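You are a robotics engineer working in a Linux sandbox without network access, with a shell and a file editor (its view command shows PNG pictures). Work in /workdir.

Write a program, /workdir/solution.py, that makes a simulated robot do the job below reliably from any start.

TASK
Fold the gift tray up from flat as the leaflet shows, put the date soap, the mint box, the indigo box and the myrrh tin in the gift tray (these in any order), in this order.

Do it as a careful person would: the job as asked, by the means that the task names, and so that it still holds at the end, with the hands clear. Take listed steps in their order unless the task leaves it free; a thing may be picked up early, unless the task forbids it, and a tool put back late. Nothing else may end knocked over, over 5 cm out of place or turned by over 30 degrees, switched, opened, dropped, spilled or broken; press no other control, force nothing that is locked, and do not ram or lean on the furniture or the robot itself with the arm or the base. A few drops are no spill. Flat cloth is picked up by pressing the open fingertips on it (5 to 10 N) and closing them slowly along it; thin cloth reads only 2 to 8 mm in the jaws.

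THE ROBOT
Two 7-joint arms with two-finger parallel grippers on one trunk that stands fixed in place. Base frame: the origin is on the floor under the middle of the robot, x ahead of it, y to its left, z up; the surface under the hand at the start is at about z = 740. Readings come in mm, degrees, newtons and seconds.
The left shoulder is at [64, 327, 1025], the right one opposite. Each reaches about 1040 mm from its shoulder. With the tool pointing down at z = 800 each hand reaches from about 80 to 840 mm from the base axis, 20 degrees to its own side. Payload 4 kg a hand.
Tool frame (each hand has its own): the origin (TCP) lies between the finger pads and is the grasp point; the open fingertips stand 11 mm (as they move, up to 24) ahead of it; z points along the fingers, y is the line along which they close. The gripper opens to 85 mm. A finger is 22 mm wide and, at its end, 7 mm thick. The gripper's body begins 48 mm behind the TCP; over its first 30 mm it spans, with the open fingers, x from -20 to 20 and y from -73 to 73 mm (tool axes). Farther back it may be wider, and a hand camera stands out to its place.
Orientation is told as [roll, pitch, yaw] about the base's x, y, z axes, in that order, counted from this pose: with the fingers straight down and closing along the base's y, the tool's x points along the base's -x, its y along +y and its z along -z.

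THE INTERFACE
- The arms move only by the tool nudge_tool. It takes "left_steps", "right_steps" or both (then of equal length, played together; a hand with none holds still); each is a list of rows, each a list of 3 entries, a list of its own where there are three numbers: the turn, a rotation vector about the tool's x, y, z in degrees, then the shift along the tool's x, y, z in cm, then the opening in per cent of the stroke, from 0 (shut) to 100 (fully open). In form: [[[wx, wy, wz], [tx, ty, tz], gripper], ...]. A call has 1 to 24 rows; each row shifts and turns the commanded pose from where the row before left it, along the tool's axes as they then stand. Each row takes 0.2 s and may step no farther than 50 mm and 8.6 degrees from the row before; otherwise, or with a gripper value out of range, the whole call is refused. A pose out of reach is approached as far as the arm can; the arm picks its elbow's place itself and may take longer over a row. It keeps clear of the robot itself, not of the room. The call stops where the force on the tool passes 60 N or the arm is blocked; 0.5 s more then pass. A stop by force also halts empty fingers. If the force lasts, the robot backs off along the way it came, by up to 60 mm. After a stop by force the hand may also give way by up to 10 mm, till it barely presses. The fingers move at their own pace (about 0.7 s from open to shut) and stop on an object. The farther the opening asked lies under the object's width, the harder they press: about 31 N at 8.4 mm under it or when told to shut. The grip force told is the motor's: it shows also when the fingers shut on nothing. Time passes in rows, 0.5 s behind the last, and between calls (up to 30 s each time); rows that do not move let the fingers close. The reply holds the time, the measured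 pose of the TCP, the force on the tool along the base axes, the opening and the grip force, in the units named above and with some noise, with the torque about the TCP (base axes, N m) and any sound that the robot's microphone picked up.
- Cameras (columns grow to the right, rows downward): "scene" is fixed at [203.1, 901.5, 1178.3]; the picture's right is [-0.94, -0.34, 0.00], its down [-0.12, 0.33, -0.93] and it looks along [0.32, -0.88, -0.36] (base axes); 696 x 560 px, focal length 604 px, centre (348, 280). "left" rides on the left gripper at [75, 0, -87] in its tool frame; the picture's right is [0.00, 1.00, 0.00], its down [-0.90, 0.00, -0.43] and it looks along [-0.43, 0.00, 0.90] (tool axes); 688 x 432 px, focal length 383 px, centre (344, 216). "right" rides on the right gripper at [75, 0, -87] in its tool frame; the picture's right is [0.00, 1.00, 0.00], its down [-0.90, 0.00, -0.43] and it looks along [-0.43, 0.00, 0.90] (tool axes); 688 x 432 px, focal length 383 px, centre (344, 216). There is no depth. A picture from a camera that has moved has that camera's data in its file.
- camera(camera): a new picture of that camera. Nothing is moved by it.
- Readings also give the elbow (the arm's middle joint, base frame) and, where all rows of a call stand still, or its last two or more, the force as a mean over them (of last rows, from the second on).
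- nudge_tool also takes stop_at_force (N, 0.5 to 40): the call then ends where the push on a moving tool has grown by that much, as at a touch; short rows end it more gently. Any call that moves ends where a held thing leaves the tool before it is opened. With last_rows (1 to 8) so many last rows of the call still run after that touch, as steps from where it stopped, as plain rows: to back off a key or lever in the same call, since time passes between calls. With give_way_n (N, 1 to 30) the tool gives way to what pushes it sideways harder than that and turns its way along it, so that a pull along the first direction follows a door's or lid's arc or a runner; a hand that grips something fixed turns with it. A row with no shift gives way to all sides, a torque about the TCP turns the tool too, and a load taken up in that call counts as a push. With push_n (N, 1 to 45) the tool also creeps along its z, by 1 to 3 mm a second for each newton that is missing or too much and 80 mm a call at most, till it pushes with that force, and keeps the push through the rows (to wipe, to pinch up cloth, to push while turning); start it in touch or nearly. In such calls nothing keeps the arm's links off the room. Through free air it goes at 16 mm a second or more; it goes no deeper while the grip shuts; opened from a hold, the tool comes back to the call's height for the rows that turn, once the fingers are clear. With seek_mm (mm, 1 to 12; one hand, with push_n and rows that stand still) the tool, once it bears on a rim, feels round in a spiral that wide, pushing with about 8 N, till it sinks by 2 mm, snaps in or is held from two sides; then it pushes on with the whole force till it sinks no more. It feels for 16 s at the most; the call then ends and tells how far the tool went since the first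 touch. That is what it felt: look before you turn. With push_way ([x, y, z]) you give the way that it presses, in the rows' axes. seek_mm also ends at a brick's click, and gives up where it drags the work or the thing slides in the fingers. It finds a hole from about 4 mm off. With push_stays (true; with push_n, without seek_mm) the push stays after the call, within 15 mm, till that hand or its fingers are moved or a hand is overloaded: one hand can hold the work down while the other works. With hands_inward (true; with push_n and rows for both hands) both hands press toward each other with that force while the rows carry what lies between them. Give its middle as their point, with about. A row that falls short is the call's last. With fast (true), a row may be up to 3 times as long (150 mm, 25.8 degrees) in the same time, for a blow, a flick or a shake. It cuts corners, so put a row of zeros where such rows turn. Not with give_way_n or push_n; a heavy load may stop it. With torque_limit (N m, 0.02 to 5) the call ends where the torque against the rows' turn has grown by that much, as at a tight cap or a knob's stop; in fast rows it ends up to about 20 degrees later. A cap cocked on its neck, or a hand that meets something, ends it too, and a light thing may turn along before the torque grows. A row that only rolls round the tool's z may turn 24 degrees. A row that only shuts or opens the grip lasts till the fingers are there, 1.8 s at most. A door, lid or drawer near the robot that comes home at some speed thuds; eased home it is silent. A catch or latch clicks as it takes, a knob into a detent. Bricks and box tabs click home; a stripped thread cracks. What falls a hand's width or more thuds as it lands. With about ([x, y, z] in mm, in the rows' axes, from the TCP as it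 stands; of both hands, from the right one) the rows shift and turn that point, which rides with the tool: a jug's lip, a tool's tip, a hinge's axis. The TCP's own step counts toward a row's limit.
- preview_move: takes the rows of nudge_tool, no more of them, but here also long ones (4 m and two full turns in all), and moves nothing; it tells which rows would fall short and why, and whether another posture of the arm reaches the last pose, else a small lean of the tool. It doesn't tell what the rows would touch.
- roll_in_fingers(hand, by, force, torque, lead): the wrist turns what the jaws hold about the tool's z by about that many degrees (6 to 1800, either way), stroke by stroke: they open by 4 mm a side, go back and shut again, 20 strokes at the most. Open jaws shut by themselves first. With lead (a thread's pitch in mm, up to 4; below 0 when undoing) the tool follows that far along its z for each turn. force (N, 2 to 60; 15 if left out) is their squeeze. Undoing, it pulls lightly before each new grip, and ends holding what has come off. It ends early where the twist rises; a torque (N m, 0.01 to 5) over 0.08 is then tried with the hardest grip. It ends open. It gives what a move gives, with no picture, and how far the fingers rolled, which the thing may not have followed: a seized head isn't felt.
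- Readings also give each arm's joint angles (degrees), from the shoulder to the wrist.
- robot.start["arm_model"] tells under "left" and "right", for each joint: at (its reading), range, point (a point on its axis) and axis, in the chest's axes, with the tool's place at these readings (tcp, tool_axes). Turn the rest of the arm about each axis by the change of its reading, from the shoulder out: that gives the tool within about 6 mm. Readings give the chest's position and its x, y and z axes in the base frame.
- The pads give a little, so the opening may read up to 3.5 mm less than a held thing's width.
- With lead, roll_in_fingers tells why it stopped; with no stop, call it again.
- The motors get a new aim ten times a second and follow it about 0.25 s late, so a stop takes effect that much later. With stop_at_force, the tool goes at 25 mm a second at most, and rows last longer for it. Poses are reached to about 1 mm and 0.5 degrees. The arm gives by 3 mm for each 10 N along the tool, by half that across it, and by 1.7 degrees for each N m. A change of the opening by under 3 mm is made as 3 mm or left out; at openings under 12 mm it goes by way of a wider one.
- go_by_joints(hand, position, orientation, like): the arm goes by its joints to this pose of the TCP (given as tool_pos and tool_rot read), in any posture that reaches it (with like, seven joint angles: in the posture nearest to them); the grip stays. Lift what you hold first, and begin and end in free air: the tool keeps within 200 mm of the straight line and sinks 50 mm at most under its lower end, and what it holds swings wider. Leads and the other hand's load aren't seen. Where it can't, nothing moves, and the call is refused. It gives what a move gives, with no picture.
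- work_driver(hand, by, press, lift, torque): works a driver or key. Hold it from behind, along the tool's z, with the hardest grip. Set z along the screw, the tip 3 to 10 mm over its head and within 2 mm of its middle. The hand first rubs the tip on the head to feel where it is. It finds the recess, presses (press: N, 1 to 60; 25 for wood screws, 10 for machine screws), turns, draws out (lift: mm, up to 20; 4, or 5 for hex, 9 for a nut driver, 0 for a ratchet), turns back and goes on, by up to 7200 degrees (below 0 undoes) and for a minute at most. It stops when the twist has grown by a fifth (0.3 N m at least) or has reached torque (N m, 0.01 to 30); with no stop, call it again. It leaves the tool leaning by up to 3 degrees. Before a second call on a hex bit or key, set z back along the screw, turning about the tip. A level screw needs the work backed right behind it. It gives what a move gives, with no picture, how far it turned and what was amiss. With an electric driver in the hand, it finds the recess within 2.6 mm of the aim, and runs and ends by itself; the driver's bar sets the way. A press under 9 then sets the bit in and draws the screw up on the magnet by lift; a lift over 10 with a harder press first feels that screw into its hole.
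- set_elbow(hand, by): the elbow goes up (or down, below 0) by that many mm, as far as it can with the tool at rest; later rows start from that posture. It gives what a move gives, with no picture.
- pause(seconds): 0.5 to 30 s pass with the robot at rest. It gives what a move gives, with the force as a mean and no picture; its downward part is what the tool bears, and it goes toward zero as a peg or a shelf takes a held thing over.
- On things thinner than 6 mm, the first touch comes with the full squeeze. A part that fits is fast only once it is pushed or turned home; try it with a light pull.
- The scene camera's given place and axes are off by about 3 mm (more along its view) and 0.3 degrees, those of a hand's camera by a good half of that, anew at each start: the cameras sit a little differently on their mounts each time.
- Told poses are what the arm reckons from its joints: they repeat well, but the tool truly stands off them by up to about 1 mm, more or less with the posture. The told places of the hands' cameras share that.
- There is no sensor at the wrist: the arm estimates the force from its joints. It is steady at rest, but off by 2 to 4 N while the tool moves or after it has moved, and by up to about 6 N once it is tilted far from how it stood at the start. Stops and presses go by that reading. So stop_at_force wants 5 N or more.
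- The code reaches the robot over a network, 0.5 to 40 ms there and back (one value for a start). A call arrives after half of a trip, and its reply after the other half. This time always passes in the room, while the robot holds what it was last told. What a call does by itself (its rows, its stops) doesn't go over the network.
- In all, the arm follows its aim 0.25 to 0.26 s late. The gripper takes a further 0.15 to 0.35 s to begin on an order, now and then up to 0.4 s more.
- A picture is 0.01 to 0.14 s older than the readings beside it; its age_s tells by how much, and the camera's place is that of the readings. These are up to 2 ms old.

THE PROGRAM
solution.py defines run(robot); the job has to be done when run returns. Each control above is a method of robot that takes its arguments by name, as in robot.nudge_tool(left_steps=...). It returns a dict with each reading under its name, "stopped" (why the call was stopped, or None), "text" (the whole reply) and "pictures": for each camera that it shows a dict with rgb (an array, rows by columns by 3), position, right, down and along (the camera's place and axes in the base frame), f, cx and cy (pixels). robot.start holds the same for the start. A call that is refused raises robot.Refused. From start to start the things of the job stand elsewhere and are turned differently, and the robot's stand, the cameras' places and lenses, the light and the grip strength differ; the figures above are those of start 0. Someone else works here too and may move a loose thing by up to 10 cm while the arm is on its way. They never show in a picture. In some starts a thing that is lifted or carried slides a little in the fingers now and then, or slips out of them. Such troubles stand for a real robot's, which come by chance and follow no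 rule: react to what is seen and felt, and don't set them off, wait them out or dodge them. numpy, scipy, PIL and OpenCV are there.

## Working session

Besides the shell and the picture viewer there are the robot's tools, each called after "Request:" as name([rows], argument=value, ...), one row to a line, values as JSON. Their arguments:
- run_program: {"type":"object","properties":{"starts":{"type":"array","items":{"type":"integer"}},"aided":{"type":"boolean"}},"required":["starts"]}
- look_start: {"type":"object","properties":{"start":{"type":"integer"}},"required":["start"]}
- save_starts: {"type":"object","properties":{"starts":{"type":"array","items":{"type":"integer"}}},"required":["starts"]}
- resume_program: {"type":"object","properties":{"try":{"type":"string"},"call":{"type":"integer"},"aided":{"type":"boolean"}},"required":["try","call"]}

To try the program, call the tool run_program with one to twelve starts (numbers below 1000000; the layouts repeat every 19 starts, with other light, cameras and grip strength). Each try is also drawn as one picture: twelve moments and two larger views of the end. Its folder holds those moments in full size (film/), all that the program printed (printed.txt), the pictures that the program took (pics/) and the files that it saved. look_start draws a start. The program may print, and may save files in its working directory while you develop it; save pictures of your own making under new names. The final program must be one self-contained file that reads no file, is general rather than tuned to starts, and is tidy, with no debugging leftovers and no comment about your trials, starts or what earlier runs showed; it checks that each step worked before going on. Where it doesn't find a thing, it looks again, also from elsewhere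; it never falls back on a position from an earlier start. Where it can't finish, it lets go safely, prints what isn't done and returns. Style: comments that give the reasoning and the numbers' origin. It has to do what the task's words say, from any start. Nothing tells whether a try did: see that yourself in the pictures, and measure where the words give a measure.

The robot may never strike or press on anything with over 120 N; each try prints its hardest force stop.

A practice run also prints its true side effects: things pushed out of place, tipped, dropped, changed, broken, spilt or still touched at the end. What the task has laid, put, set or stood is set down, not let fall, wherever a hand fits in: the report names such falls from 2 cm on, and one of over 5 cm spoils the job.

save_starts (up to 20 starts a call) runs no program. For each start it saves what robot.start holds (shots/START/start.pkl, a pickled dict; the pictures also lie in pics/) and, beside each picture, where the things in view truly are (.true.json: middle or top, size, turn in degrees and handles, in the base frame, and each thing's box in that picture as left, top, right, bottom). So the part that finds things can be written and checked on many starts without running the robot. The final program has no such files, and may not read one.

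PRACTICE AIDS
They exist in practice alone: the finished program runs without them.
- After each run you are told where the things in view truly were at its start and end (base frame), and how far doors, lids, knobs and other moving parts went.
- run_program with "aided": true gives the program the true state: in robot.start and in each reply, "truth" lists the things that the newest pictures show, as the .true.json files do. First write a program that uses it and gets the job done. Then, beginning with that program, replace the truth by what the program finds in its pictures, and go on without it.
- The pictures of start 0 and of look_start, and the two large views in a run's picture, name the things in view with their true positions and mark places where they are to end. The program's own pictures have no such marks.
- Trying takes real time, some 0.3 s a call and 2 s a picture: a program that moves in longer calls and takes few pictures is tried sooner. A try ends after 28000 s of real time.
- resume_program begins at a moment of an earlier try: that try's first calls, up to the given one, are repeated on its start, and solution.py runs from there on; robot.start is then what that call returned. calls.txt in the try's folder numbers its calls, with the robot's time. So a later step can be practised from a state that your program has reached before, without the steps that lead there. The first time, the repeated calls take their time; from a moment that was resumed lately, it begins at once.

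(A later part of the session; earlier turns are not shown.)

```bash
cd /workdir && cat sheet.py && for s in 66 67 68 71; do echo "== $s"; sed -n 1,45p runs/052_start$s/calls.txt | cut -c1-150; ls runs/052_start$s/pics | grep png | head -20 | tr '\n' ' '; done
```

```text
import glob,sys,numpy as np,cv2
from PIL import Image
def pics(run): return sorted(glob.glob(f'runs/{run}/pics/*.png'),key=lambda f:int(f.split('/')[-1].split('_')[0]))
def sheet(fs,cols=5,s=0.4):
    ims=[]
    for f in fs:
        im=cv2.resize(np.array(Image.open(f).convert('RGB')),(int(688*s),int(432*s)),interpolation=cv2.INTER_AREA); cv2.putText(im,f.split('/')[-1][:-4],(3,14),0,0.5,(255,255,0),1); ims.append(im)
    while len(ims)%cols: ims.append(ims[0]*0)
    Image.fromarray(np.vstack([np.hstack(ims[i:i+cols]) for i in range(0,len(ims),cols)])).save('/tmp/a.png')
fs=pics(sys.argv[1]); print(len(fs)); sheet(fs[int(sys.argv[2]):int(sys.argv[3]) or None],int(sys.argv[4]),float(sys.argv[5]))
== 66
1 1.9 s nudge_tool
2 4.5 s go_by_joints
3 6.1 s nudge_tool
4 23.0 s go_by_joints
5 23.0 s camera
6 23.1 s camera
7 25.0 s nudge_tool
8 25.1 s camera
9 26.6 s nudge_tool
10 27.4 s go_by_joints
11 28.9 s nudge_tool
12 28.9 s camera
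13 30.3 s nudge_tool
14 31.0 s go_by_joints
15 32.2 s preview_move
16 34.9 s nudge_tool
17 34.9 s camera
18 36.5 s nudge_tool
19 39.2 s nudge_tool
20 40.5 s nudge_tool
21 41.8 s nudge_tool
22 42.9 s pause
23 46.2 s nudge_tool
24 47.3 s pause
25 48.0 s nudge_tool
26 51.1 s nudge_tool
27 51.8 s go_by_joints
28 51.9 s camera
29 51.9 s camera
30 54.1 s nudge_tool
31 54.2 s camera
32 55.5 s nudge_tool
33 56.3 s go_by_joints
34 57.6 s nudge_tool
35 57.7 s camera
36 59.0 s nudge_tool
37 59.8 s go_by_joints
38 60.5 s preview_move
39 62.6 s nudge_tool
40 62.7 s camera
41 64.2 s nudge_tool
42 66.9 s nudge_tool
43 68.4 s nudge_tool
44 68.5 s preview_move
45 69.2 s nudge_tool
000_left.png 000_right.png 000_scene.png 007_left.png 008_right.png 010_left.png 015_right.png 021_right.png 035_left.png 036_right.png 038_left.png 043_right.png 049_right.png 063_left.png 064_right.png 067_left.png 071_right.png 086_left.png 101_right.png 105_left.png == 67
1 1.1 s nudge_tool
2 2.5 s go_by_joints
3 4.2 s nudge_tool
4 5.2 s go_by_joints
5 5.2 s camera
6 5.3 s camera
7 7.4 s nudge_tool
8 7.4 s camera
9 8.7 s nudge_tool
10 9.4 s go_by_joints
11 10.8 s nudge_tool
12 10.8 s camera
13 12.1 s nudge_tool
14 12.8 s go_by_joints
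15 15.9 s nudge_tool
16 15.9 s camera
17 18.0 s nudge_tool
18 19.4 s go_by_joints
19 21.5 s nudge_tool
20 21.5 s camera
21 23.6 s nudge_tool
22 25.1 s go_by_joints
23 25.8 s preview_move
24 27.9 s nudge_tool
25 27.9 s camera
26 28.9 s nudge_tool
27 31.3 s nudge_tool
28 32.3 s pause
29 33.3 s pause
30 36.6 s nudge_tool
31 38.8 s nudge_tool
32 39.8 s go_by_joints
33 39.8 s camera
34 39.8 s camera
35 40.4 s preview_move
36 42.5 s nudge_tool
37 42.5 s camera
38 44.0 s nudge_tool
39 46.6 s nudge_tool
40 48.8 s nudge_tool
41 48.9 s preview_move
42 49.6 s nudge_tool
43 50.9 s nudge_tool
44 52.4 s nudge_tool
45 53.5 s nudge_tool
000_left.png 000_right.png 000_scene.png 006_left.png 007_right.png 009_left.png 014_right.png 019_left.png 024_right.png 030_left.png 040_left.png 041_right.png 044_left.png 059_left.png 060_right.png 062_left.png 067_right.png 072_left.png 077_right.png 092_right.png == 68
1 1.7 s nudge_tool
2 3.0 s go_by_joints
3 4.7 s nudge_tool
4 6.5 s go_by_joints
5 6.5 s camera
6 6.6 s camera
7 8.6 s nudge_tool
8 8.6 s camera
9 10.1 s nudge_tool
10 10.8 s go_by_joints
11 12.1 s nudge_tool
12 12.1 s camera
13 13.5 s nudge_tool
14 14.2 s go_by_joints
15 15.6 s preview_move
16 17.6 s nudge_tool
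17 17.6 s camera
18 18.6 s nudge_tool
19 21.2 s nudge_tool
20 22.2 s pause
21 23.2 s pause
22 26.5 s nudge_tool
23 27.2 s nudge_tool
24 29.4 s nudge_tool
25 30.1 s go_by_joints
26 30.1 s camera
27 30.2 s camera
28 31.2 s preview_move
29 33.1 s nudge_tool
30 33.2 s camera
31 34.1 s nudge_tool
32 36.9 s nudge_tool
33 38.2 s nudge_tool
34 38.2 s preview_move
35 38.9 s nudge_tool
36 39.6 s nudge_tool
37 40.5 s nudge_tool
38 42.0 s nudge_tool
39 43.1 s nudge_tool
40 44.4 s nudge_tool
41 46.5 s nudge_tool
42 47.2 s go_by_joints
43 47.2 s camera
44 47.2 s camera
45 48.3 s preview_move
000_left.png 000_right.png 000_scene.png 006_left.png 007_right.png 009_left.png 014_right.png 020_left.png 031_left.png 032_right.png 035_left.png 051_left.png 052_right.png 055_left.png 070_left.png 071_right.png 083_right.png 096_right.png 100_left.png 103_left.png == 71
1 3.1 s nudge_tool
2 7.2 s go_by_joints
3 8.5 s nudge_tool
4 24.9 s go_by_joints
5 24.9 s camera
6 24.9 s camera
7 27.0 s nudge_tool
8 27.0 s camera
9 28.4 s nudge_tool
10 29.1 s go_by_joints
11 30.6 s nudge_tool
12 30.6 s camera
13 31.9 s nudge_tool
14 32.6 s go_by_joints
15 33.9 s preview_move
16 35.9 s nudge_tool
17 35.9 s camera
18 36.8 s nudge_tool
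19 39.5 s nudge_tool
20 40.8 s nudge_tool
21 42.1 s nudge_tool
22 43.1 s pause
23 46.5 s nudge_tool
24 47.5 s pause
25 48.2 s nudge_tool
26 50.1 s nudge_tool
27 50.8 s go_by_joints
28 50.8 s camera
29 50.9 s camera
30 51.8 s preview_move
31 53.5 s nudge_tool
32 53.5 s camera
33 54.5 s nudge_tool
34 57.2 s nudge_tool
35 59.0 s nudge_tool
36 59.0 s preview_move
37 59.8 s nudge_tool
38 60.9 s nudge_tool
39 62.3 s nudge_tool
40 63.4 s nudge_tool
41 64.5 s nudge_tool
42 66.4 s nudge_tool
43 67.2 s go_by_joints
44 67.2 s camera
45 67.2 s camera
000_left.png 000_right.png 000_scene.png 007_left.png 008_right.png 010_left.png 015_right.png 021_left.png 034_left.png 035_right.png 039_left.png 053_left.png 054_right.png 058_left.png 072_left.png 073_right.png 086_left.png 101_right.png 105_left.png 108_left.png 
```

```bash
cd /workdir && cat > /tmp/s.py <<'E'
import numpy as np,cv2
from PIL import Image
rows={66:['008_right','021_right','036_right','049_right'],67:['006_left','030_left','040_left','044_left'],68:['006_left','020_left','031_left','035_left'],71:['007_left','021_left','034_left','039_left']}
R=[]
for s,fs in rows.items():
    ims=[]
    for f in fs:
        im=cv2.resize(np.array(Image.open(f'runs/052_start{s}/pics/{f}.png').convert('RGB')),(400,251),interpolation=cv2.INTER_AREA); cv2.putText(im,f'{s} {f}',(3,14),0,0.5,(255,255,0),1); ims.append(im)
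    R.append(np.hstack(ims))
Image.fromarray(np.vstack(R)).save('/tmp/a.png')
E
python /tmp/s.py
```

```text
(no output)
```

View /tmp/a.png

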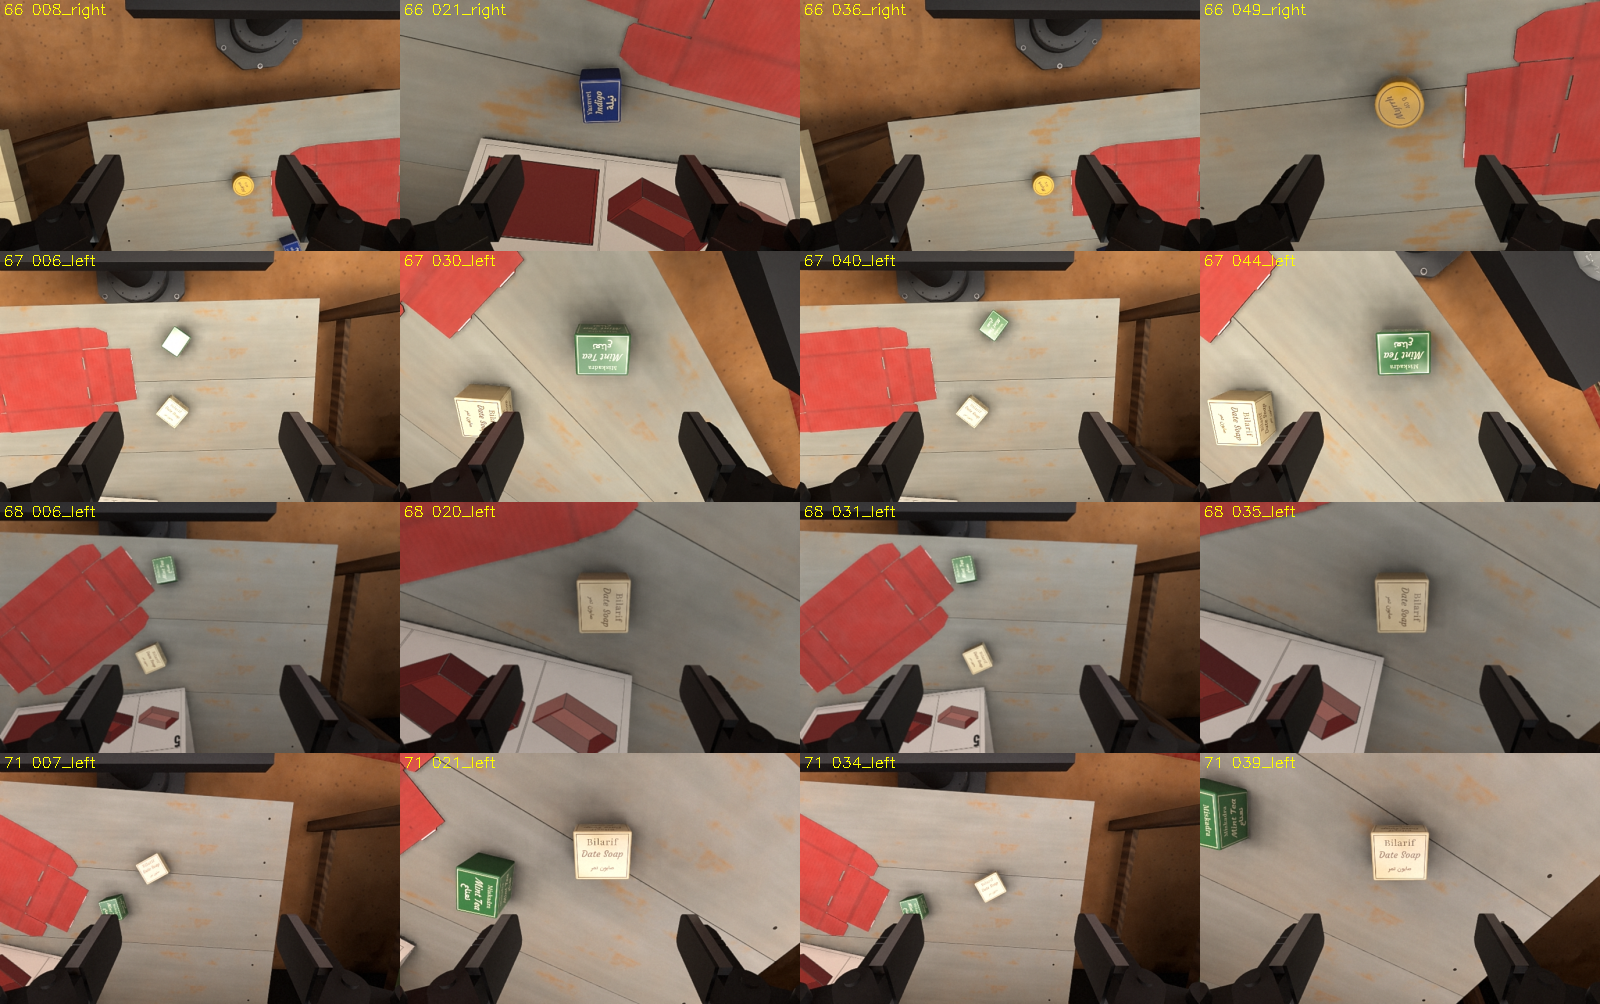

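```bash
cd /workdir && cat mock.py && cat ed.py && cat src/z_debug.py && ls runs | tail -40 | tr '\n' ' '
```

```text
import sys,subprocess,glob,traceback
src=''.join(open(f).read() for f in sorted(glob.glob('src/[a-e]_*.py')))
open('/tmp/m.py','w').write(src); exec(compile(src,'/tmp/m.py','exec'))
from tr import truth,start
np.set_printoptions(suppress=True,precision=0,linewidth=200)
EDGE=[(348,2.6),(230,0),(270,0),(244,-1),(370,0),(250,0),(345,0),(340,0),(350,0),(350,0),(215,0),(209,-2),(280,0),(267,6.5),(207,-4),(330,0),(250,-6.4),(215,0),(375,0)]
class Fake:
    class Refused(Exception): pass
    def __init__(s,k):
        s.start=start(k); s.P={h:[np.array(s.start[h+'_tool_pos']),DOWN.copy(),85] for h in('left','right')}; s.n=0; s.warn={}; s.t=0
    def rep(s,why=None):
        s.n+=1; r={'stopped':why,'text':'heard: click, click'}
        for h,(p,R,w) in s.P.items():
            held=40<w<50 and w%1<0.01 or abs(w-34)<0.01 or abs(w-36)<0.01
            r.update({h+'_tool_pos':p.tolist(),h+'_tool_rot':Rotation.from_matrix(R@DOWN).as_euler('xyz',degrees=True).tolist(),h+'_opening':w+4 if s.job.picking or any(x.carrying for x in s.job.hands.values()) else max(w,2.1),h+'_grip_force':25,h+'_contact_force':[0,0,0],h+'_mean force':[0,0,0]})
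        return r
    def nudge_tool(s,left_steps=None,right_steps=None,**kw):
        h='left' if left_steps else 'right'; rows=left_steps or right_steps; assert 1<=len(rows)<=24
        for w,t,g in rows:
            assert np.linalg.norm(w)<=8.6 and np.linalg.norm(t)<=5 and 0<=g<=100,(w,t,g)
            p,R,_=s.P[h]; s.P[h]=[p+R@np.array(t)*10,R@turn(np.array(w),1),round(g*.85,3)]; p,R,o=s.P[h]
            s.t+=max(0.2,np.linalg.norm(t)*0.4 if 'stop_at_force' in kw else 0)
            d=np.linalg.norm(p-309.5*R[:,2]-[60,330*(1 if h=='left' else -1),1025])
            if not 248<d<728:
                f=[x.name for x in traceback.extract_stack() if x.filename=='/tmp/m.py' and x.name not in('follow','travel','attempt','work','<lambda>')]
                s.warn[h[0]+':'+'>'.join(f[-3:])]=round(d)
            if kw.get('stop_at_force')==6 and (p+R[:,2]*tip_ahead(o))[2]<742: return s.rep('touch as was asked')
        s.t+=0.5
        return s.rep()
    def preview_move(s,**k): return {'text':'every row is in reach'}
    def pause(s,seconds): s.t+=seconds; return s.rep()
    def go_by_joints(s,hand,position,orientation,like):
        s.P[hand][:2]=np.array(position),Rotation.from_euler('xyz',orientation,degrees=True).as_matrix()@DOWN; return s.rep()
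    def camera(s,camera): s.n+=1; return {'pictures':{camera:s.start['pictures'][camera]}}
for k in map(int,sys.argv[1:] or range(19)):
    T=truth(k); F=Fake(k); J=Job(F); F.job=J; J.picking=False; g=T['gift tray']
    J.tray=dict(FLAT,x=g['centre'][0],y=g['centre'][1],yaw=g['yaw']%180-90); J.edge=Frame(EDGE[k][0],0,EDGE[k][1])
    J.items={n:dict(x=T[n]['centre'][0],y=T[n]['centre'][1],yaw=T[n]['yaw'],z=0,size=SIZES[n]) for n in SIZES}
    b=np.zeros((200,370),np.uint8); b[(EDGE[k][0]-160)//4:190,35:335]=1; J.bare=cv2.distanceTransform(b,cv2.DIST_L2,5)*4
    Job.track=lambda s,*a,**kw:None; Job.survey=lambda s,*a,**kw:s.rest()
    fit_outline=lambda i,sh,g,*a,**kw:(g,1,{}); find_edge=lambda v:None
    find_item=lambda v,n,*a,**kw:(dict(J.items.get(n) or dict(x=J.tray['x'],y=J.tray['y'],yaw=0,z=2)),1)
    parked=[]
    def note(s,tag,*w):
        if tag=='close look' and w[0] in s.items: s.picking=True; parked.append(f"{w[0][:2]}{w[2]:.0f}/{w[3]}")
        if tag=='gripped': s.picking=False
    Job.note=note
    try:
        for st in J.steps(): J.survey(); st[1](*st[2:])
    except Exception: print(traceback.format_exc()[-500:])
    print(k,F.n,round(F.t),' '.join(parked),F.warn)
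def sub(path, old, new):
    s=open(path).read(); assert s.count(old)==1,(path,old[:60],s.count(old)); open(path,'w').write(s.replace(old,new))
A='/workdir/src/a_base.py'; B='/workdir/src/b_vision.py'; C='/workdir/src/c_hand.py'; D='/workdir/src/d_fold.py'; E='/workdir/src/e_pack.py'


# ======== debug only
import pickle, traceback, time
np.set_printoptions(suppress=True, precision=1, linewidth=200)
LOG = open('log.txt', 'w')
def log(*a): print(*a, file=LOG, flush=True)
class Spy:
    def __init__(s, r, n=0):
        s.r, s.n, s.truth, s.Refused, s.start, s.t, s.all = r, n, {}, r.Refused, r.start, 0, {}
    def __getattr__(s, k):
        def call(**kw):
            out = getattr(s.r, k)(**kw); s.n += 1; s.t = out.get('time_s', s.t)
            if out.get('truth'):
                s.truth = {t['name']: t for t in out['truth']}
                if k == 'camera': s.all[s.n] = s.truth
            if out.get('stopped') and 'as was asked' not in out['stopped'] and ('left the tool' not in out['stopped'] or 'track' not in LAST[0] and 'close' in LAST[0] or 'grip' in LAST[0]): log('   STOP', s.n, out['stopped'][:150])
            for l in out['text'].split('\n'):
                if not l.startswith(('left', 'right', 'chest', 'time', 'stop')) and k != 'camera': log('   TEXT', s.n, l[:200])
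            return out
        return call
SPY = None; LAST = ['']
def tstate(T):
    g = T.get('gift tray')
    if not g: return {}
    st = dict(x=g['centre'][0], y=g['centre'][1], yaw=g['yaw'] % 180 - 90); F = frame_of(st)
    for n, t in T.items():
        if 'now' in t:
            a, b, _ = F.local(t['pivot']); a, b = int(np.sign(a)), int(np.sign(b))
            st[('ear', a, b) if 'ear' in n else ('outer', b) if 'outer' in n else ('top', b) if 'top' in n else ('inner', b) if 'inner' in n else ('wall', a)] = t['now']
    return st
def kname(k): return k if isinstance(k, str) else k[0][0] + ''.join('-+'[i > 0] for i in k[1:])
def show(st, T):
    return ' '.join(f"{kname(k)}={v:.{1 if isinstance(k, str) else 0}f}" + (f"/{T[k]:.0f}" if k in T else '') for k, v in st.items() if isinstance(k, str) or abs(v) > 3.5 or abs(T.get(k, 0)) > 3.5)
def note(self, tag, *w):
    LAST[0] = tag; T = tstate(SPY.truth); h = f'[{SPY.n} {SPY.t:.0f}s] {tag}'
    if tag == 'track': log(h, show(w[0], T), f"q={w[1]:.2f} e={w[2]['x']:.1f},{w[2]['y']:.1f}")
    elif tag == 'calibrated': log(h, show(w[0], T), round(w[1], 2), *[x.fix.round(2).tolist() for x in self.hands.values()], self.edge.origin, round(self.edge.yaw, 2))
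    elif tag == 'survey': log(h, *[f"{n[:4]} {s['x']:.0f},{s['y']:.0f} {q:.2f}" for n, (s, q) in w[0].items() if s])
    elif tag == 'close look':
        t = SPY.truth.get(w[0], {}); log(h, w[0], w[1] and np.array([w[1]['x'], w[1]['y'], w[1]['yaw']]), t.get('centre'), t.get('yaw'), t.get('tilt'), np.array(w[2:]))
    else: log(h, *[round(float(x), 1) if isinstance(x, float) else str(x)[:140] for x in w], '|', ' '.join(f'{kname(k)}={v:.0f}' for k, v in T.items() if isinstance(k, str) or abs(v) > 3.5), '| F', *[np.round(x.read('contact_force')).astype(int) for x in self.hands.values()])
    if tag in ('track', 'survey', 'calibrated'):
        SAVED[SPY.n] = dict(tray=dict(self.tray if tag != 'track' else w[0]), edge=self.edge and (*self.edge.origin[:2], self.edge.yaw), items={k: dict(v) for k, v in self.items.items()}, packed=dict(self.packed), fix={s: x.fix for s, x in self.hands.items()})
SAVED = {}
Job.note = note
_run = run
def run(robot):
    global SPY
    SPY = Spy(robot)
    try: _run(SPY)
    except Exception:
        log(traceback.format_exc()); print(traceback.format_exc()[-300:])
    finally:
        pickle.dump((SPY.all, SAVED), open('truth.pkl', 'wb'))
043_start17 044_start17 045_start39 045_start40 045_start42 045_start43 045_start44 045_start45 046_start46 046_start47 046_start48 046_start49 046_start50 046_start51 046_start53 046_start54 046_start56 047_start54 048_start46 049_start56 050_start45 051_start57 051_start58 051_start59 051_start60 051_start61 051_start62 051_start63 051_start64 051_start65 051_start73 052_start66 052_start67 052_start68 052_start69 052_start70 052_start71 052_start72 052_start74 052_start75 
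```

```bash
cd /workdir && cat src/b_vision.py
```

```text
# ---------------------------------------------------------------- shapes
# A thing's state is a dict: x, y and yaw, and for the tray the angle of every crease
# (0 = flat, 90 = folded). `side` is -1 for the long wall nearer the robot and +1 for the
# farther one; `end` is -1 for the right end and +1 for the left one.

SIGNS = (-1, 1)
FLAT = {key: 0.0 for i in SIGNS for key in
        [('wall', i), ('outer', i), ('top', i), ('inner', i), ('ear', i, -1), ('ear', i, 1)]}

# The blank's measures in mm: half the floor, and the panels' lengths from crease to crease or edge.
HALF_A, HALF_B = 66.0, 105.7
WALL, OUTER, TOP, INNER = 52.0, 52.3, 4.7, 50.0
EAR_HINGE = 103.4
EAR = ((50.7, 0), (48, 37), (34.7, 61.6), (6, 61.6), (1.7, 57), (1.7, 0))   # (height, length)
OVER_WALLS = WALL + 14      # how high things are carried: a load may slide down a little in the fingers

# The things to pack: length, width and height in mm.
SOAP, MINT, INDIGO, TIN = 'date soap', 'mint box', 'indigo box', 'myrrh tin'
SIZES = {SOAP: (55, 50, 34), MINT: (52, 42, 44), INDIGO: (50, 40, 30), TIN: (50, 50, 32)}


def frame_of(state):
    return Frame(state['x'], state['y'], state['yaw'])


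def tray_panels(state):
    """The corners of the card's panels, in the middle of its 2 mm of thickness."""
    panels = [[(a * HALF_A, b * HALF_B, 1) for a, b in ((-1, -1), (1, -1), (1, 1), (-1, 1))]]
    for side in SIGNS:
        foot, angle = np.array([side * HALF_A, 0, 1]), state['wall', side]
        up = side * cos(angle) * X + sin(angle) * Z
        inward = -side * sin(angle) * X + cos(angle) * Z
        panels.append([foot + h * up + e * EAR_HINGE * Y for h, e in ((0, -1), (WALL, -1), (WALL, 1), (0, 1))])
        for end in SIGNS:
            angle = state['ear', side, end]
            along = end * cos(angle) * Y + sin(angle) * inward
            panels.append([foot + end * EAR_HINGE * Y + h * up + r * along for h, r in EAR])
    for end in SIGNS:
        hinge, slope = np.array([0, end * HALF_B, 1]), 0
        for part, length, near, far in (('outer', OUTER, 67, 67), ('top', TOP, 64, 64), ('inner', INNER, 64, 61)):
            slope += state[part, end]
            edge = hinge + length * (end * cos(slope) * Y + sin(slope) * Z)
            panels.append([hinge - near * X, edge - far * X, edge + far * X, hinge + near * X])
            hinge = edge
    frame = frame_of(state)
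    return [frame.world(corners) for corners in panels]


def normal_of(face):
    normal = np.cross(face[1] - face[0], face[-1] - face[0])
    return normal / np.linalg.norm(normal)


def tray_faces(state, view):
    """The red faces that a camera sees: 1 mm from each panel's middle, on the camera's side."""
    panels = tray_panels(state)
    return [p + n * np.clip(n @ (view.eye - p[0]) / 10, -1, 1) for p, n in zip(panels, map(normal_of, panels))]


def stances(name):
    """The item's length, width and height as it stands, and as it may lie after a fall."""
    length, width, height = SIZES[name]
    return list(dict.fromkeys([(length, width, height), (length, height, width), (width, height, length)]))


def is_round(item):
    return item['size'] == SIZES[TIN]


def item_faces(name, item):
    """A box or (the standing tin) a prism of 12 sides. Of the bright things only the top stands out;
    a tin on its side is widest at half its height."""
    length, width, height = item['size']
    if is_round(item):
        plan = [(0.51 * width * cos(t), 0.51 * width * sin(t)) for t in range(0, 360, 30)]
    else:
        plan = [(a * length / 2, b * width / 2) for a, b in ((-1, -1), (1, -1), (1, 1), (-1, 1))]
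        height /= 2 if name == TIN else 1
    top, foot = (frame_of(item).world([(a, b, item['z'] + h) for a, b in plan]) for h in (height, 0))
    sides = [np.array([top[i - 1], top[i], foot[i], foot[i - 1]]) for i in range(len(plan))]
    return [top] if name in (SOAP, TIN) else [top] + sides


# ---------------------------------------------------------------- seeing

class View:
    """A picture, balanced so that the grey table reads about 1 in all three colours.

    `fix` is the camera's mounting error: a shift (mm) and a turn (degrees) in its own axes."""

    def __init__(self, picture, fix=np.zeros(6)):
        self.told = np.array(picture['position'], float), np.array([picture[k] for k in ('right', 'down', 'along')])
        self.focus, self.centre = picture['f'], np.array([picture['cx'], picture['cy']]) - 0.5
        self.mount(fix)
        rgb = cv2.GaussianBlur(picture['rgb'].astype(np.float32), (0, 0), 0.8)
        pixels = rgb[::4, ::4].reshape(-1, 3)
        grey = pixels[(pixels.min(1) > 0.62 * pixels.max(1)) & (pixels.max(1) > 65)]
        level = np.float32(np.median(grey, 0) if len(grey) > 100 else [128] * 3)
        self.rgb = np.minimum(rgb / level, 255 / level.max())      # burnt-out white stays white
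        self.bright = self.rgb.max(2)
        r, g, b = np.moveaxis(self.rgb, 2, 0)
        # Red, but not the orange of the table's stains or of the floor, which gives about 0.
        self.red = np.minimum(r - g, r - 2 * g + b)
        # 0 where the black fingers hide the view; card in shade is as dark, but still red.
        self.clear = np.float32((self.bright > 0.4) | (self.red > 0.4 * self.bright + 0.02))
        # Card is high in this, whether lit or in shade; the table is low.
        self.rim = np.where(self.clear, self.red - g, np.nan)

    def mount(self, fix):
        eye, axes = self.told
        self.eye, self.axes = eye + fix[:3] @ axes, Rotation.from_rotvec(fix[3:], degrees=True).as_matrix() @ axes

    def project(self, points):
        q = (points - self.eye) @ self.axes.T
        return self.centre + self.focus * q[..., :2] / np.maximum(q[..., 2:], 1.0)

    @staticmethod
    def at(image, pixels):
        """The image's values at these pixels; NaN outside it."""
        return map_coordinates(image, [pixels[..., 1], pixels[..., 0]], order=1, cval=np.nan)

    def plan(self, image, corner, size, height, step):
        """The image as a map of the level plane at that height: rows along x, columns along y."""
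        x, y = np.meshgrid(*(c + np.arange(0, s, step) for c, s in zip(corner, size)), indexing='ij')
        return self.at(image, self.project(np.dstack([x, y, np.full(x.shape, TABLE + height)])))

    def card(self):
        """+1 where the picture is red, -1 where it is not, 0 where something black hides the view."""
        return np.clip((self.red / (self.bright + 0.05) - 0.27) * 10, -1, 1) * self.clear

    def hues(self):
        """How green, blue and yellow each pixel is; logarithms, so that shade does not count."""
        r, g, b = np.moveaxis(np.log(self.rgb + 0.1), 2, 0)
        lit = np.clip(self.bright * 8 - 1.6, 0, 1)
        return {MINT: lit * (g - np.maximum(r, b - 0.1)), INDIGO: lit * (b - np.maximum(r, g)),
                TIN: lit * (np.minimum(r, g) - b)}

    def ink(self, name):
        """An image in which the item is higher than the table. Glare may bleach the tin's lid, and the
        soap is nearly grey, but both tops are brighter than the table."""
        if name in (MINT, INDIGO):
            return np.clip(self.hues()[name], 0.015, 0.12) * 3
        light = np.log(np.maximum(self.rgb[..., :2].mean(2), 0.5))
        return light + 0.3 * np.clip(self.hues()[TIN], 0, 0.8) if name == TIN else light


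def silhouette(polygons, size):
    image = np.zeros(size, np.float32)
    for corners in polygons:
        cv2.fillPoly(image, [np.round(np.clip(corners, -4e3, 4e3) * 8).astype(np.int32)], 1.0, shift=3)
    return image


def rim_points(faces, view, spacing, glossy=False):
    """Points of the faces' outline in the picture, as weights of their corners, their outward normals, and how
    many there would be if nothing hid them. A glossy face seen at under 20 degrees only mirrors the table."""
    corners, pixels = np.vstack(faces), [view.project(face) for face in faces]
    weights, normals, first = [], [], 0
    for face, uv in zip(faces, pixels):
        ray = view.eye - face[0]
        grazed = glossy and abs(normal_of(face) @ ray) < sin(20) * np.linalg.norm(ray)
        for i in range(0 if grazed else len(face)):
            j = (i + 1) % len(face)
            du, dv = uv[j] - uv[i]
            normal = np.array([dv, -du]) / max(np.hypot(du, dv), 1e-6)
            count = int(np.linalg.norm(face[j] - face[i]) / spacing) * (np.hypot(du, dv) > 4)
            for t in np.arange(1, count + 1) / (count + 1):
                weights.append(np.bincount([first + i, first + j], [1 - t, t], len(corners)))
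                normals.append(normal * np.sign(normal @ (uv[i] - uv.mean(0))))
        first += len(face)
    weights, normals = np.reshape(weights, (-1, len(corners))), np.reshape(normals, (-1, 2))
    cover, uv = silhouette(pixels, view.red.shape), view.project(weights @ corners)
    outer = ~(view.at(cover, uv + 2.5 * normals) + view.at(cover, uv + 5 * normals) > 0)
    lit = view.at(view.clear, uv + 4 * normals) > 0.5      # in the picture, and not behind a finger
    return weights[outer & lit], normals[outer & lit], outer.sum()


def find_edges(view, ink, uv, normals, reach, least):
    """Along each normal, the place where the ink falls most steeply, and whether it falls by `least`."""
    steps = np.arange(-reach - 2, reach + 2.1, 0.5)
    lines = uv[:, None] + steps[:, None] * normals[:, None]
    profile = view.at(ink, lines)
    good = (profile[:, :-8] - profile[:, 8:] > least) & (view.at(view.clear, lines[:, 8:]) > 0.5)
    slope = np.nan_to_num(profile[:, 2:-6] - profile[:, 6:-2])
    best = np.argmax(np.where(good, slope, -9), 1)
    rows, k = np.arange(len(uv)), np.clip(best, 1, slope.shape[1] - 2)
    a, b, c = (slope[rows, k + d] for d in (-1, 0, 1))
    offset = steps[4:-4][k] + 0.25 * np.clip((c - a) / np.maximum(2 * b - a - c, 1e-6), -1, 1)
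    return uv + offset[:, None] * normals, good[rows, best] & (best == k)


def fit_outline(inked, shape, guess, spread, least, reaches=(12, 7, 4, 3, 7), spacing=6, item=False):
    """Adjusts the entries of `guess` that `spread` names (with their expected errors) till the shape's
    outline lies on the edges in the (view, ink) pairs, sought within one reach (pixels) after another.
    Returns the state, the share of the outline that has an edge within the last reach, and the errors
    that are left. Of an item, hidden parts count as missed."""
    def match(reach):
        matches, total = [], 0
        for view, ink in inked:
            faces = shape({**guess, **dict(zip(keys, x))}, view)
            weights, normals, count = rim_points(faces, view, spacing, glossy=item)
            targets, found = find_edges(view, ink, view.project(weights @ np.vstack(faces)), normals, reach, least)
            matches.append((view, weights[found], normals[found], targets[found]))
            total += count if item else len(weights)
        return matches, sum(len(m[1]) for m in matches) / max(total, 12)

    def misses(values, matches):
        state = {**guess, **dict(zip(keys, values))}
        return np.concatenate([((view.project(w @ np.vstack(shape(state, view))) - t) * n).sum(1)
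                               for view, w, n, t in matches])
    keys, sigma = list(spread), np.array(list(spread.values()), float)
    x = start = np.array([guess[k] for k in keys], float)
    for reach in reaches[:-1]:
        matches, before = match(reach)[0], x
        miss = misses(x, matches)
        slopes = np.array([misses(x + 0.1 * e, matches) - miss for e in np.eye(len(x))]).T * 10
        for _ in range(5):
            left = miss + slopes @ (x - before)
            # Far misses count less; and as neighbouring points err alike, each counts as 2 px uncertain.
            trust = 1 / (1 + (4 * left / reach) ** 2) / 2 ** 2
            normal = slopes.T @ (trust[:, None] * slopes) + np.diag(sigma ** -2)
            x = x - np.linalg.solve(normal, slopes.T @ (trust * left) + (x - start) / sigma ** 2)
    errors = np.sqrt(np.diag(np.linalg.inv(normal)))
    return {**guess, **dict(zip(keys, x))}, match(reaches[-1])[1], dict(zip(keys, errors))


def search_tray(views, state, radius, yaws, step=4):
    """The place within `radius` and the yaw where the tray's silhouette covers most red and least else."""
    middle, half = np.array([state['x'], state['y']]), 260
    maps = [np.nan_to_num(v.plan(v.card(), middle - radius - half, [2 * (radius + half)] * 2, 2, step)) for v in views]
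    best = (-np.inf, state)
    for yaw in yaws:
        score = 0
        for view, evidence in zip(views, maps):
            cast = [view.eye + (f - view.eye) * (TABLE + 2 - view.eye[2]) / (f[:, 2:] - view.eye[2])
                    for f in tray_faces({**state, 'yaw': yaw}, view)]
            mask = silhouette([(c[:, :2] - middle + half)[:, ::-1] / step for c in cast], (2 * half // step,) * 2)
            fringe = cv2.dilate(mask, np.ones((7, 7))) - mask
            score = score + cv2.matchTemplate(evidence, mask - fringe, cv2.TM_CCORR)
        if score.max() > best[0]:
            x, y = middle - radius + step * np.array(np.unravel_index(score.argmax(), score.shape))
            best = (score.max(), {**state, 'x': x, 'y': y, 'yaw': yaw})
    return best[1]


def scan_crease(views, state, key, angles):
    """The crease's angle that explains the red best; the expected one wins where none is clearly better."""
    def score(angle):
        return sum((evidence * silhouette([v.project(f) for f in tray_faces({**state, key: angle}, v)],
                                          evidence.shape)).sum() for v, evidence in cards)
    cards = [(v, v.card()) for v in views]
    best = max(angles, key=score)
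    return best if score(best) > score(state[key]) + 250 else state[key]


def blobs(view, ink, height, edge):
    """Places on the table where the ink is higher than at all but one of eight places 48 mm around: (x, y, by)."""
    step, corner = 3, np.array([150, -750])
    unhidden = np.where(view.clear, ink, np.maximum(ink, 0))       # behind the fingers, assume table
    plan = view.plan(unhidden, corner, (800, 1500), height, step)
    places = np.dstack(np.indices(plan.shape)) * step + corner
    core = cv2.blur(np.nan_to_num(plan, nan=-1), (9, 9))
    around = cv2.blur(np.nan_to_num(plan, nan=0), (4, 4))
    ring = np.sort([np.roll(around, (round(16 * cos(t)), round(16 * sin(t))), (0, 1)) for t in range(0, 360, 45)], 0)
    contrast = (core - ring[-2]) * ((places - edge.origin[:2]) @ edge.axes[:2, 0] > 0)
    for _ in range(8):
        peak = np.unravel_index(contrast.argmax(), contrast.shape)
        by, near = contrast[peak], np.linalg.norm(places - places[peak], axis=2)
        if by < 0.08:
            return
        yield *np.average(places[near < 25], 0, np.maximum(contrast[near < 25] - 0.7 * by, 0)), by
        contrast[near < 50] = 0


def find_item(view, name, edge, sizes, floor=0.0):
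    """The item's state in this view, in one of these stances, and how sure that is (0 to 1); or (None, 0)."""
    def has_colour(guess):
        top = silhouette([view.project(item_faces(name, guess)[0])], ink.shape) > 0
        green, blue, yellow = (np.percentile(hues[k][top], 75) for k in (MINT, INDIGO, TIN))
        if max(green, blue) > 0.06:
            return name == (MINT if green > 0.06 else INDIGO)
        return (name == SOAP and yellow < 0.45) or (name == TIN and yellow > 0.15)
    ink, hues, best = view.ink(name), view.hues(), (None, 0)
    least = 0.8 if name == SOAP else 0.7       # the leaflet's white fields match the soap on three sides
    for x, y, by in blobs(view, ink, floor + sizes[0][2] - 4, edge):
        if not has_colour(dict(x=x, y=y, z=floor, yaw=0, size=sizes[0])):
            continue
        reach = round(11 * view.focus / np.linalg.norm(view.eye - (x, y, TABLE + 30)))      # 11 mm
        for size in sizes:
            guess = dict(x=x, y=y, z=floor, size=size)
            for yaw in (0,) if is_round(guess) else range(0, 180, 30):
                item, share, _ = fit_outline([(view, ink)], lambda s, v: item_faces(name, s), dict(guess, yaw=yaw),
                                             dict(x=8, y=8, yaw=1 if is_round(guess) else 20), 0.3 * by,
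                                             (reach, 7, 5, 4, 3), spacing=5, item=True)
                share -= 0.1 * (size != sizes[0])
                if share > max(best[1], least):
                    best = (item, share)
            if best[1] > 0.85:
                return best
    return best


def find_edge(views):
    """The table's front edge, as a frame at y = 0 whose a axis points into the table; None if not seen."""
    points, start = [], PLATE + 12
    for view in views:
        # The table is the only thing here with much blue in it: the floor is brown, the card red.
        blue = view.plan(view.rgb[..., 2], (start, -420), (300, 840), 0, 1)[:, ::10]
        for y, column in zip(range(-420, 420, 10), blue.T):
            rise = np.nan_to_num(column[6:] - column[:-6])
            wide = np.convolve(column > 0.55, np.ones(14), 'valid')[6:] == 14
            hits = np.flatnonzero((rise[:len(wide)] > 0.3) & wide)
            if len(hits):
                slope = np.maximum(np.nan_to_num(np.diff(column[hits[0]:hits[0] + 11])), 1e-6) ** 2
                points.append((start + hits[0] + 0.5 + np.average(range(len(slope)), weights=slope), y))
    if len(points) < 15:
        return None
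    x, y = np.transpose(points)
    slope, offset = max(((s, o) for s in np.linspace(-0.3, 0.3, 61) for o in (x - s * y)[::2]),
                        key=lambda line: (abs(x - line[0] * y - line[1]) < 3).sum())
    for _ in range(2):
        on = abs(x - slope * y - offset) < 3
        slope, offset = np.polyfit(y[on], x[on], 1)
    return Frame(offset, 0, -np.degrees(np.arctan(slope))) if on.sum() >= 15 else None


MAP_CORNER, MAP_SIZE, MAP_STEP = np.array([160, -740]), (800, 1480), 4


def bare_table(views):
    """A map of how far each place is from anything but bare table (grey, or stained orange)."""
    bare = False
    for view in views:
        plain = (view.rgb[..., 2] > 0.45) & (view.red < 0.15) & (view.bright < 1.5)
        bare = bare | (view.plan(np.float32(plain), MAP_CORNER, MAP_SIZE, 0, MAP_STEP) > 0.5)
    return cv2.distanceTransform(cv2.medianBlur(np.uint8(bare), 3), cv2.DIST_L2, 5) * MAP_STEP
```

```bash
cd /workdir && ls runs/052_start71/film | head -20; python - <<'E'
from PIL import Image
im=Image.open('/workdir/runs/052_start71/film.png'); print(im.size)
E
```

```text
00_0s.png
01_47s.png
02_70s.png
03_108s.png
04_159s.png
05_221s.png
06_279s.png
07_400s.png
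08_567s.png
09_742s.png
10_823s.png
11_960s.png
(1280, 1000)
```

View /workdir/runs/052_start71/film.png

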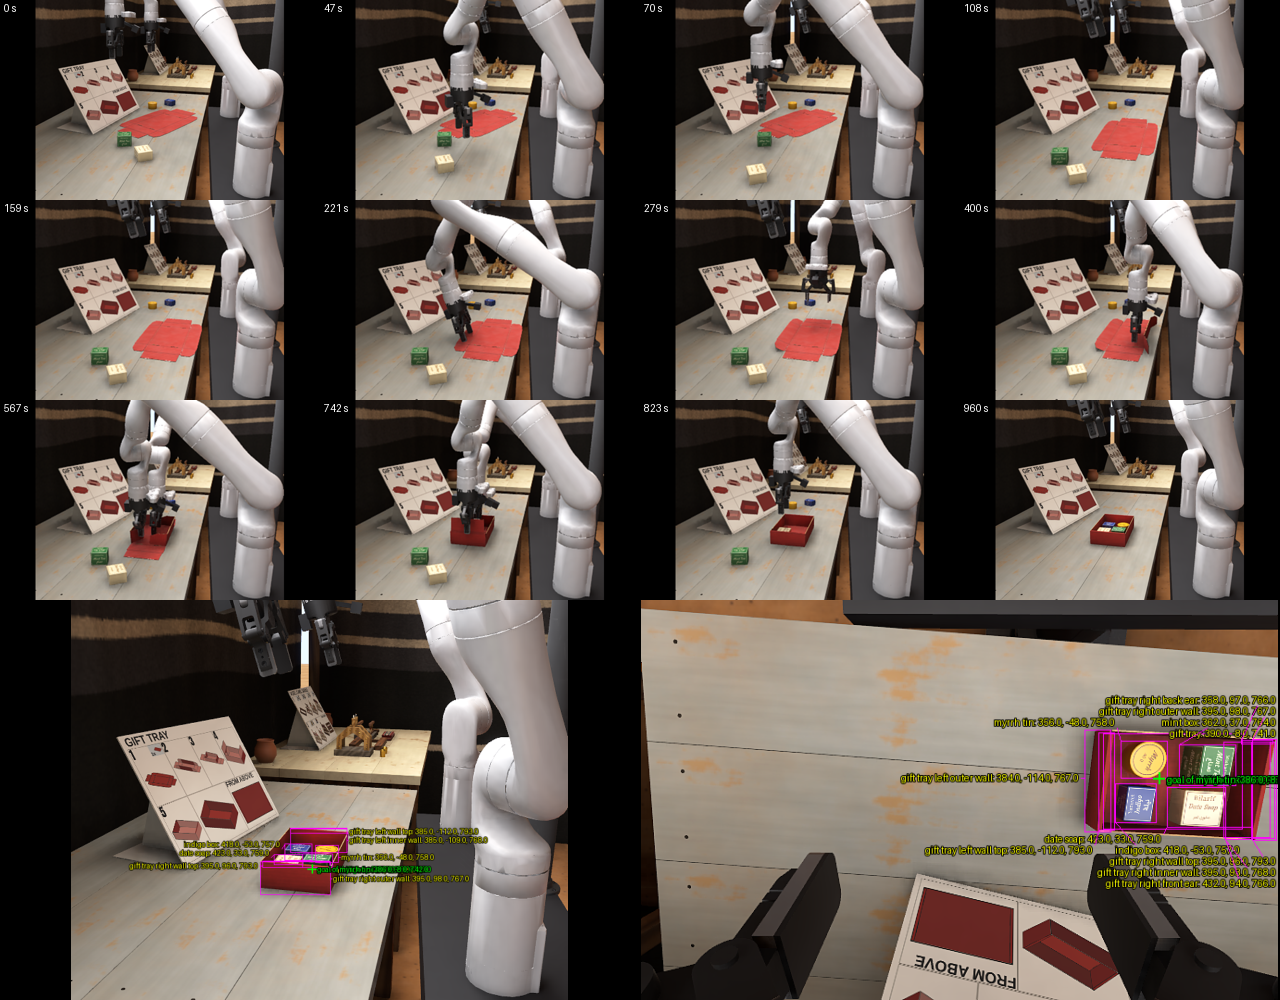

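```bash
cd /workdir && python - <<'E'
from PIL import Image
import numpy as np
ims=[Image.open(f'runs/052_start71/film/{f}.png').convert('RGB') for f in('05_221s','06_279s','07_400s','08_567s')]
print(ims[0].size)
boxes=[(130,110,430,470),(260,60,560,420),(260,70,560,430),(170,110,470,470)]
Image.fromarray(np.hstack([np.array(i.crop(b).resize((400,480))) for i,b in zip(ims,boxes)])).save('/tmp/a.png')
E
```

```text
(640, 400)
```

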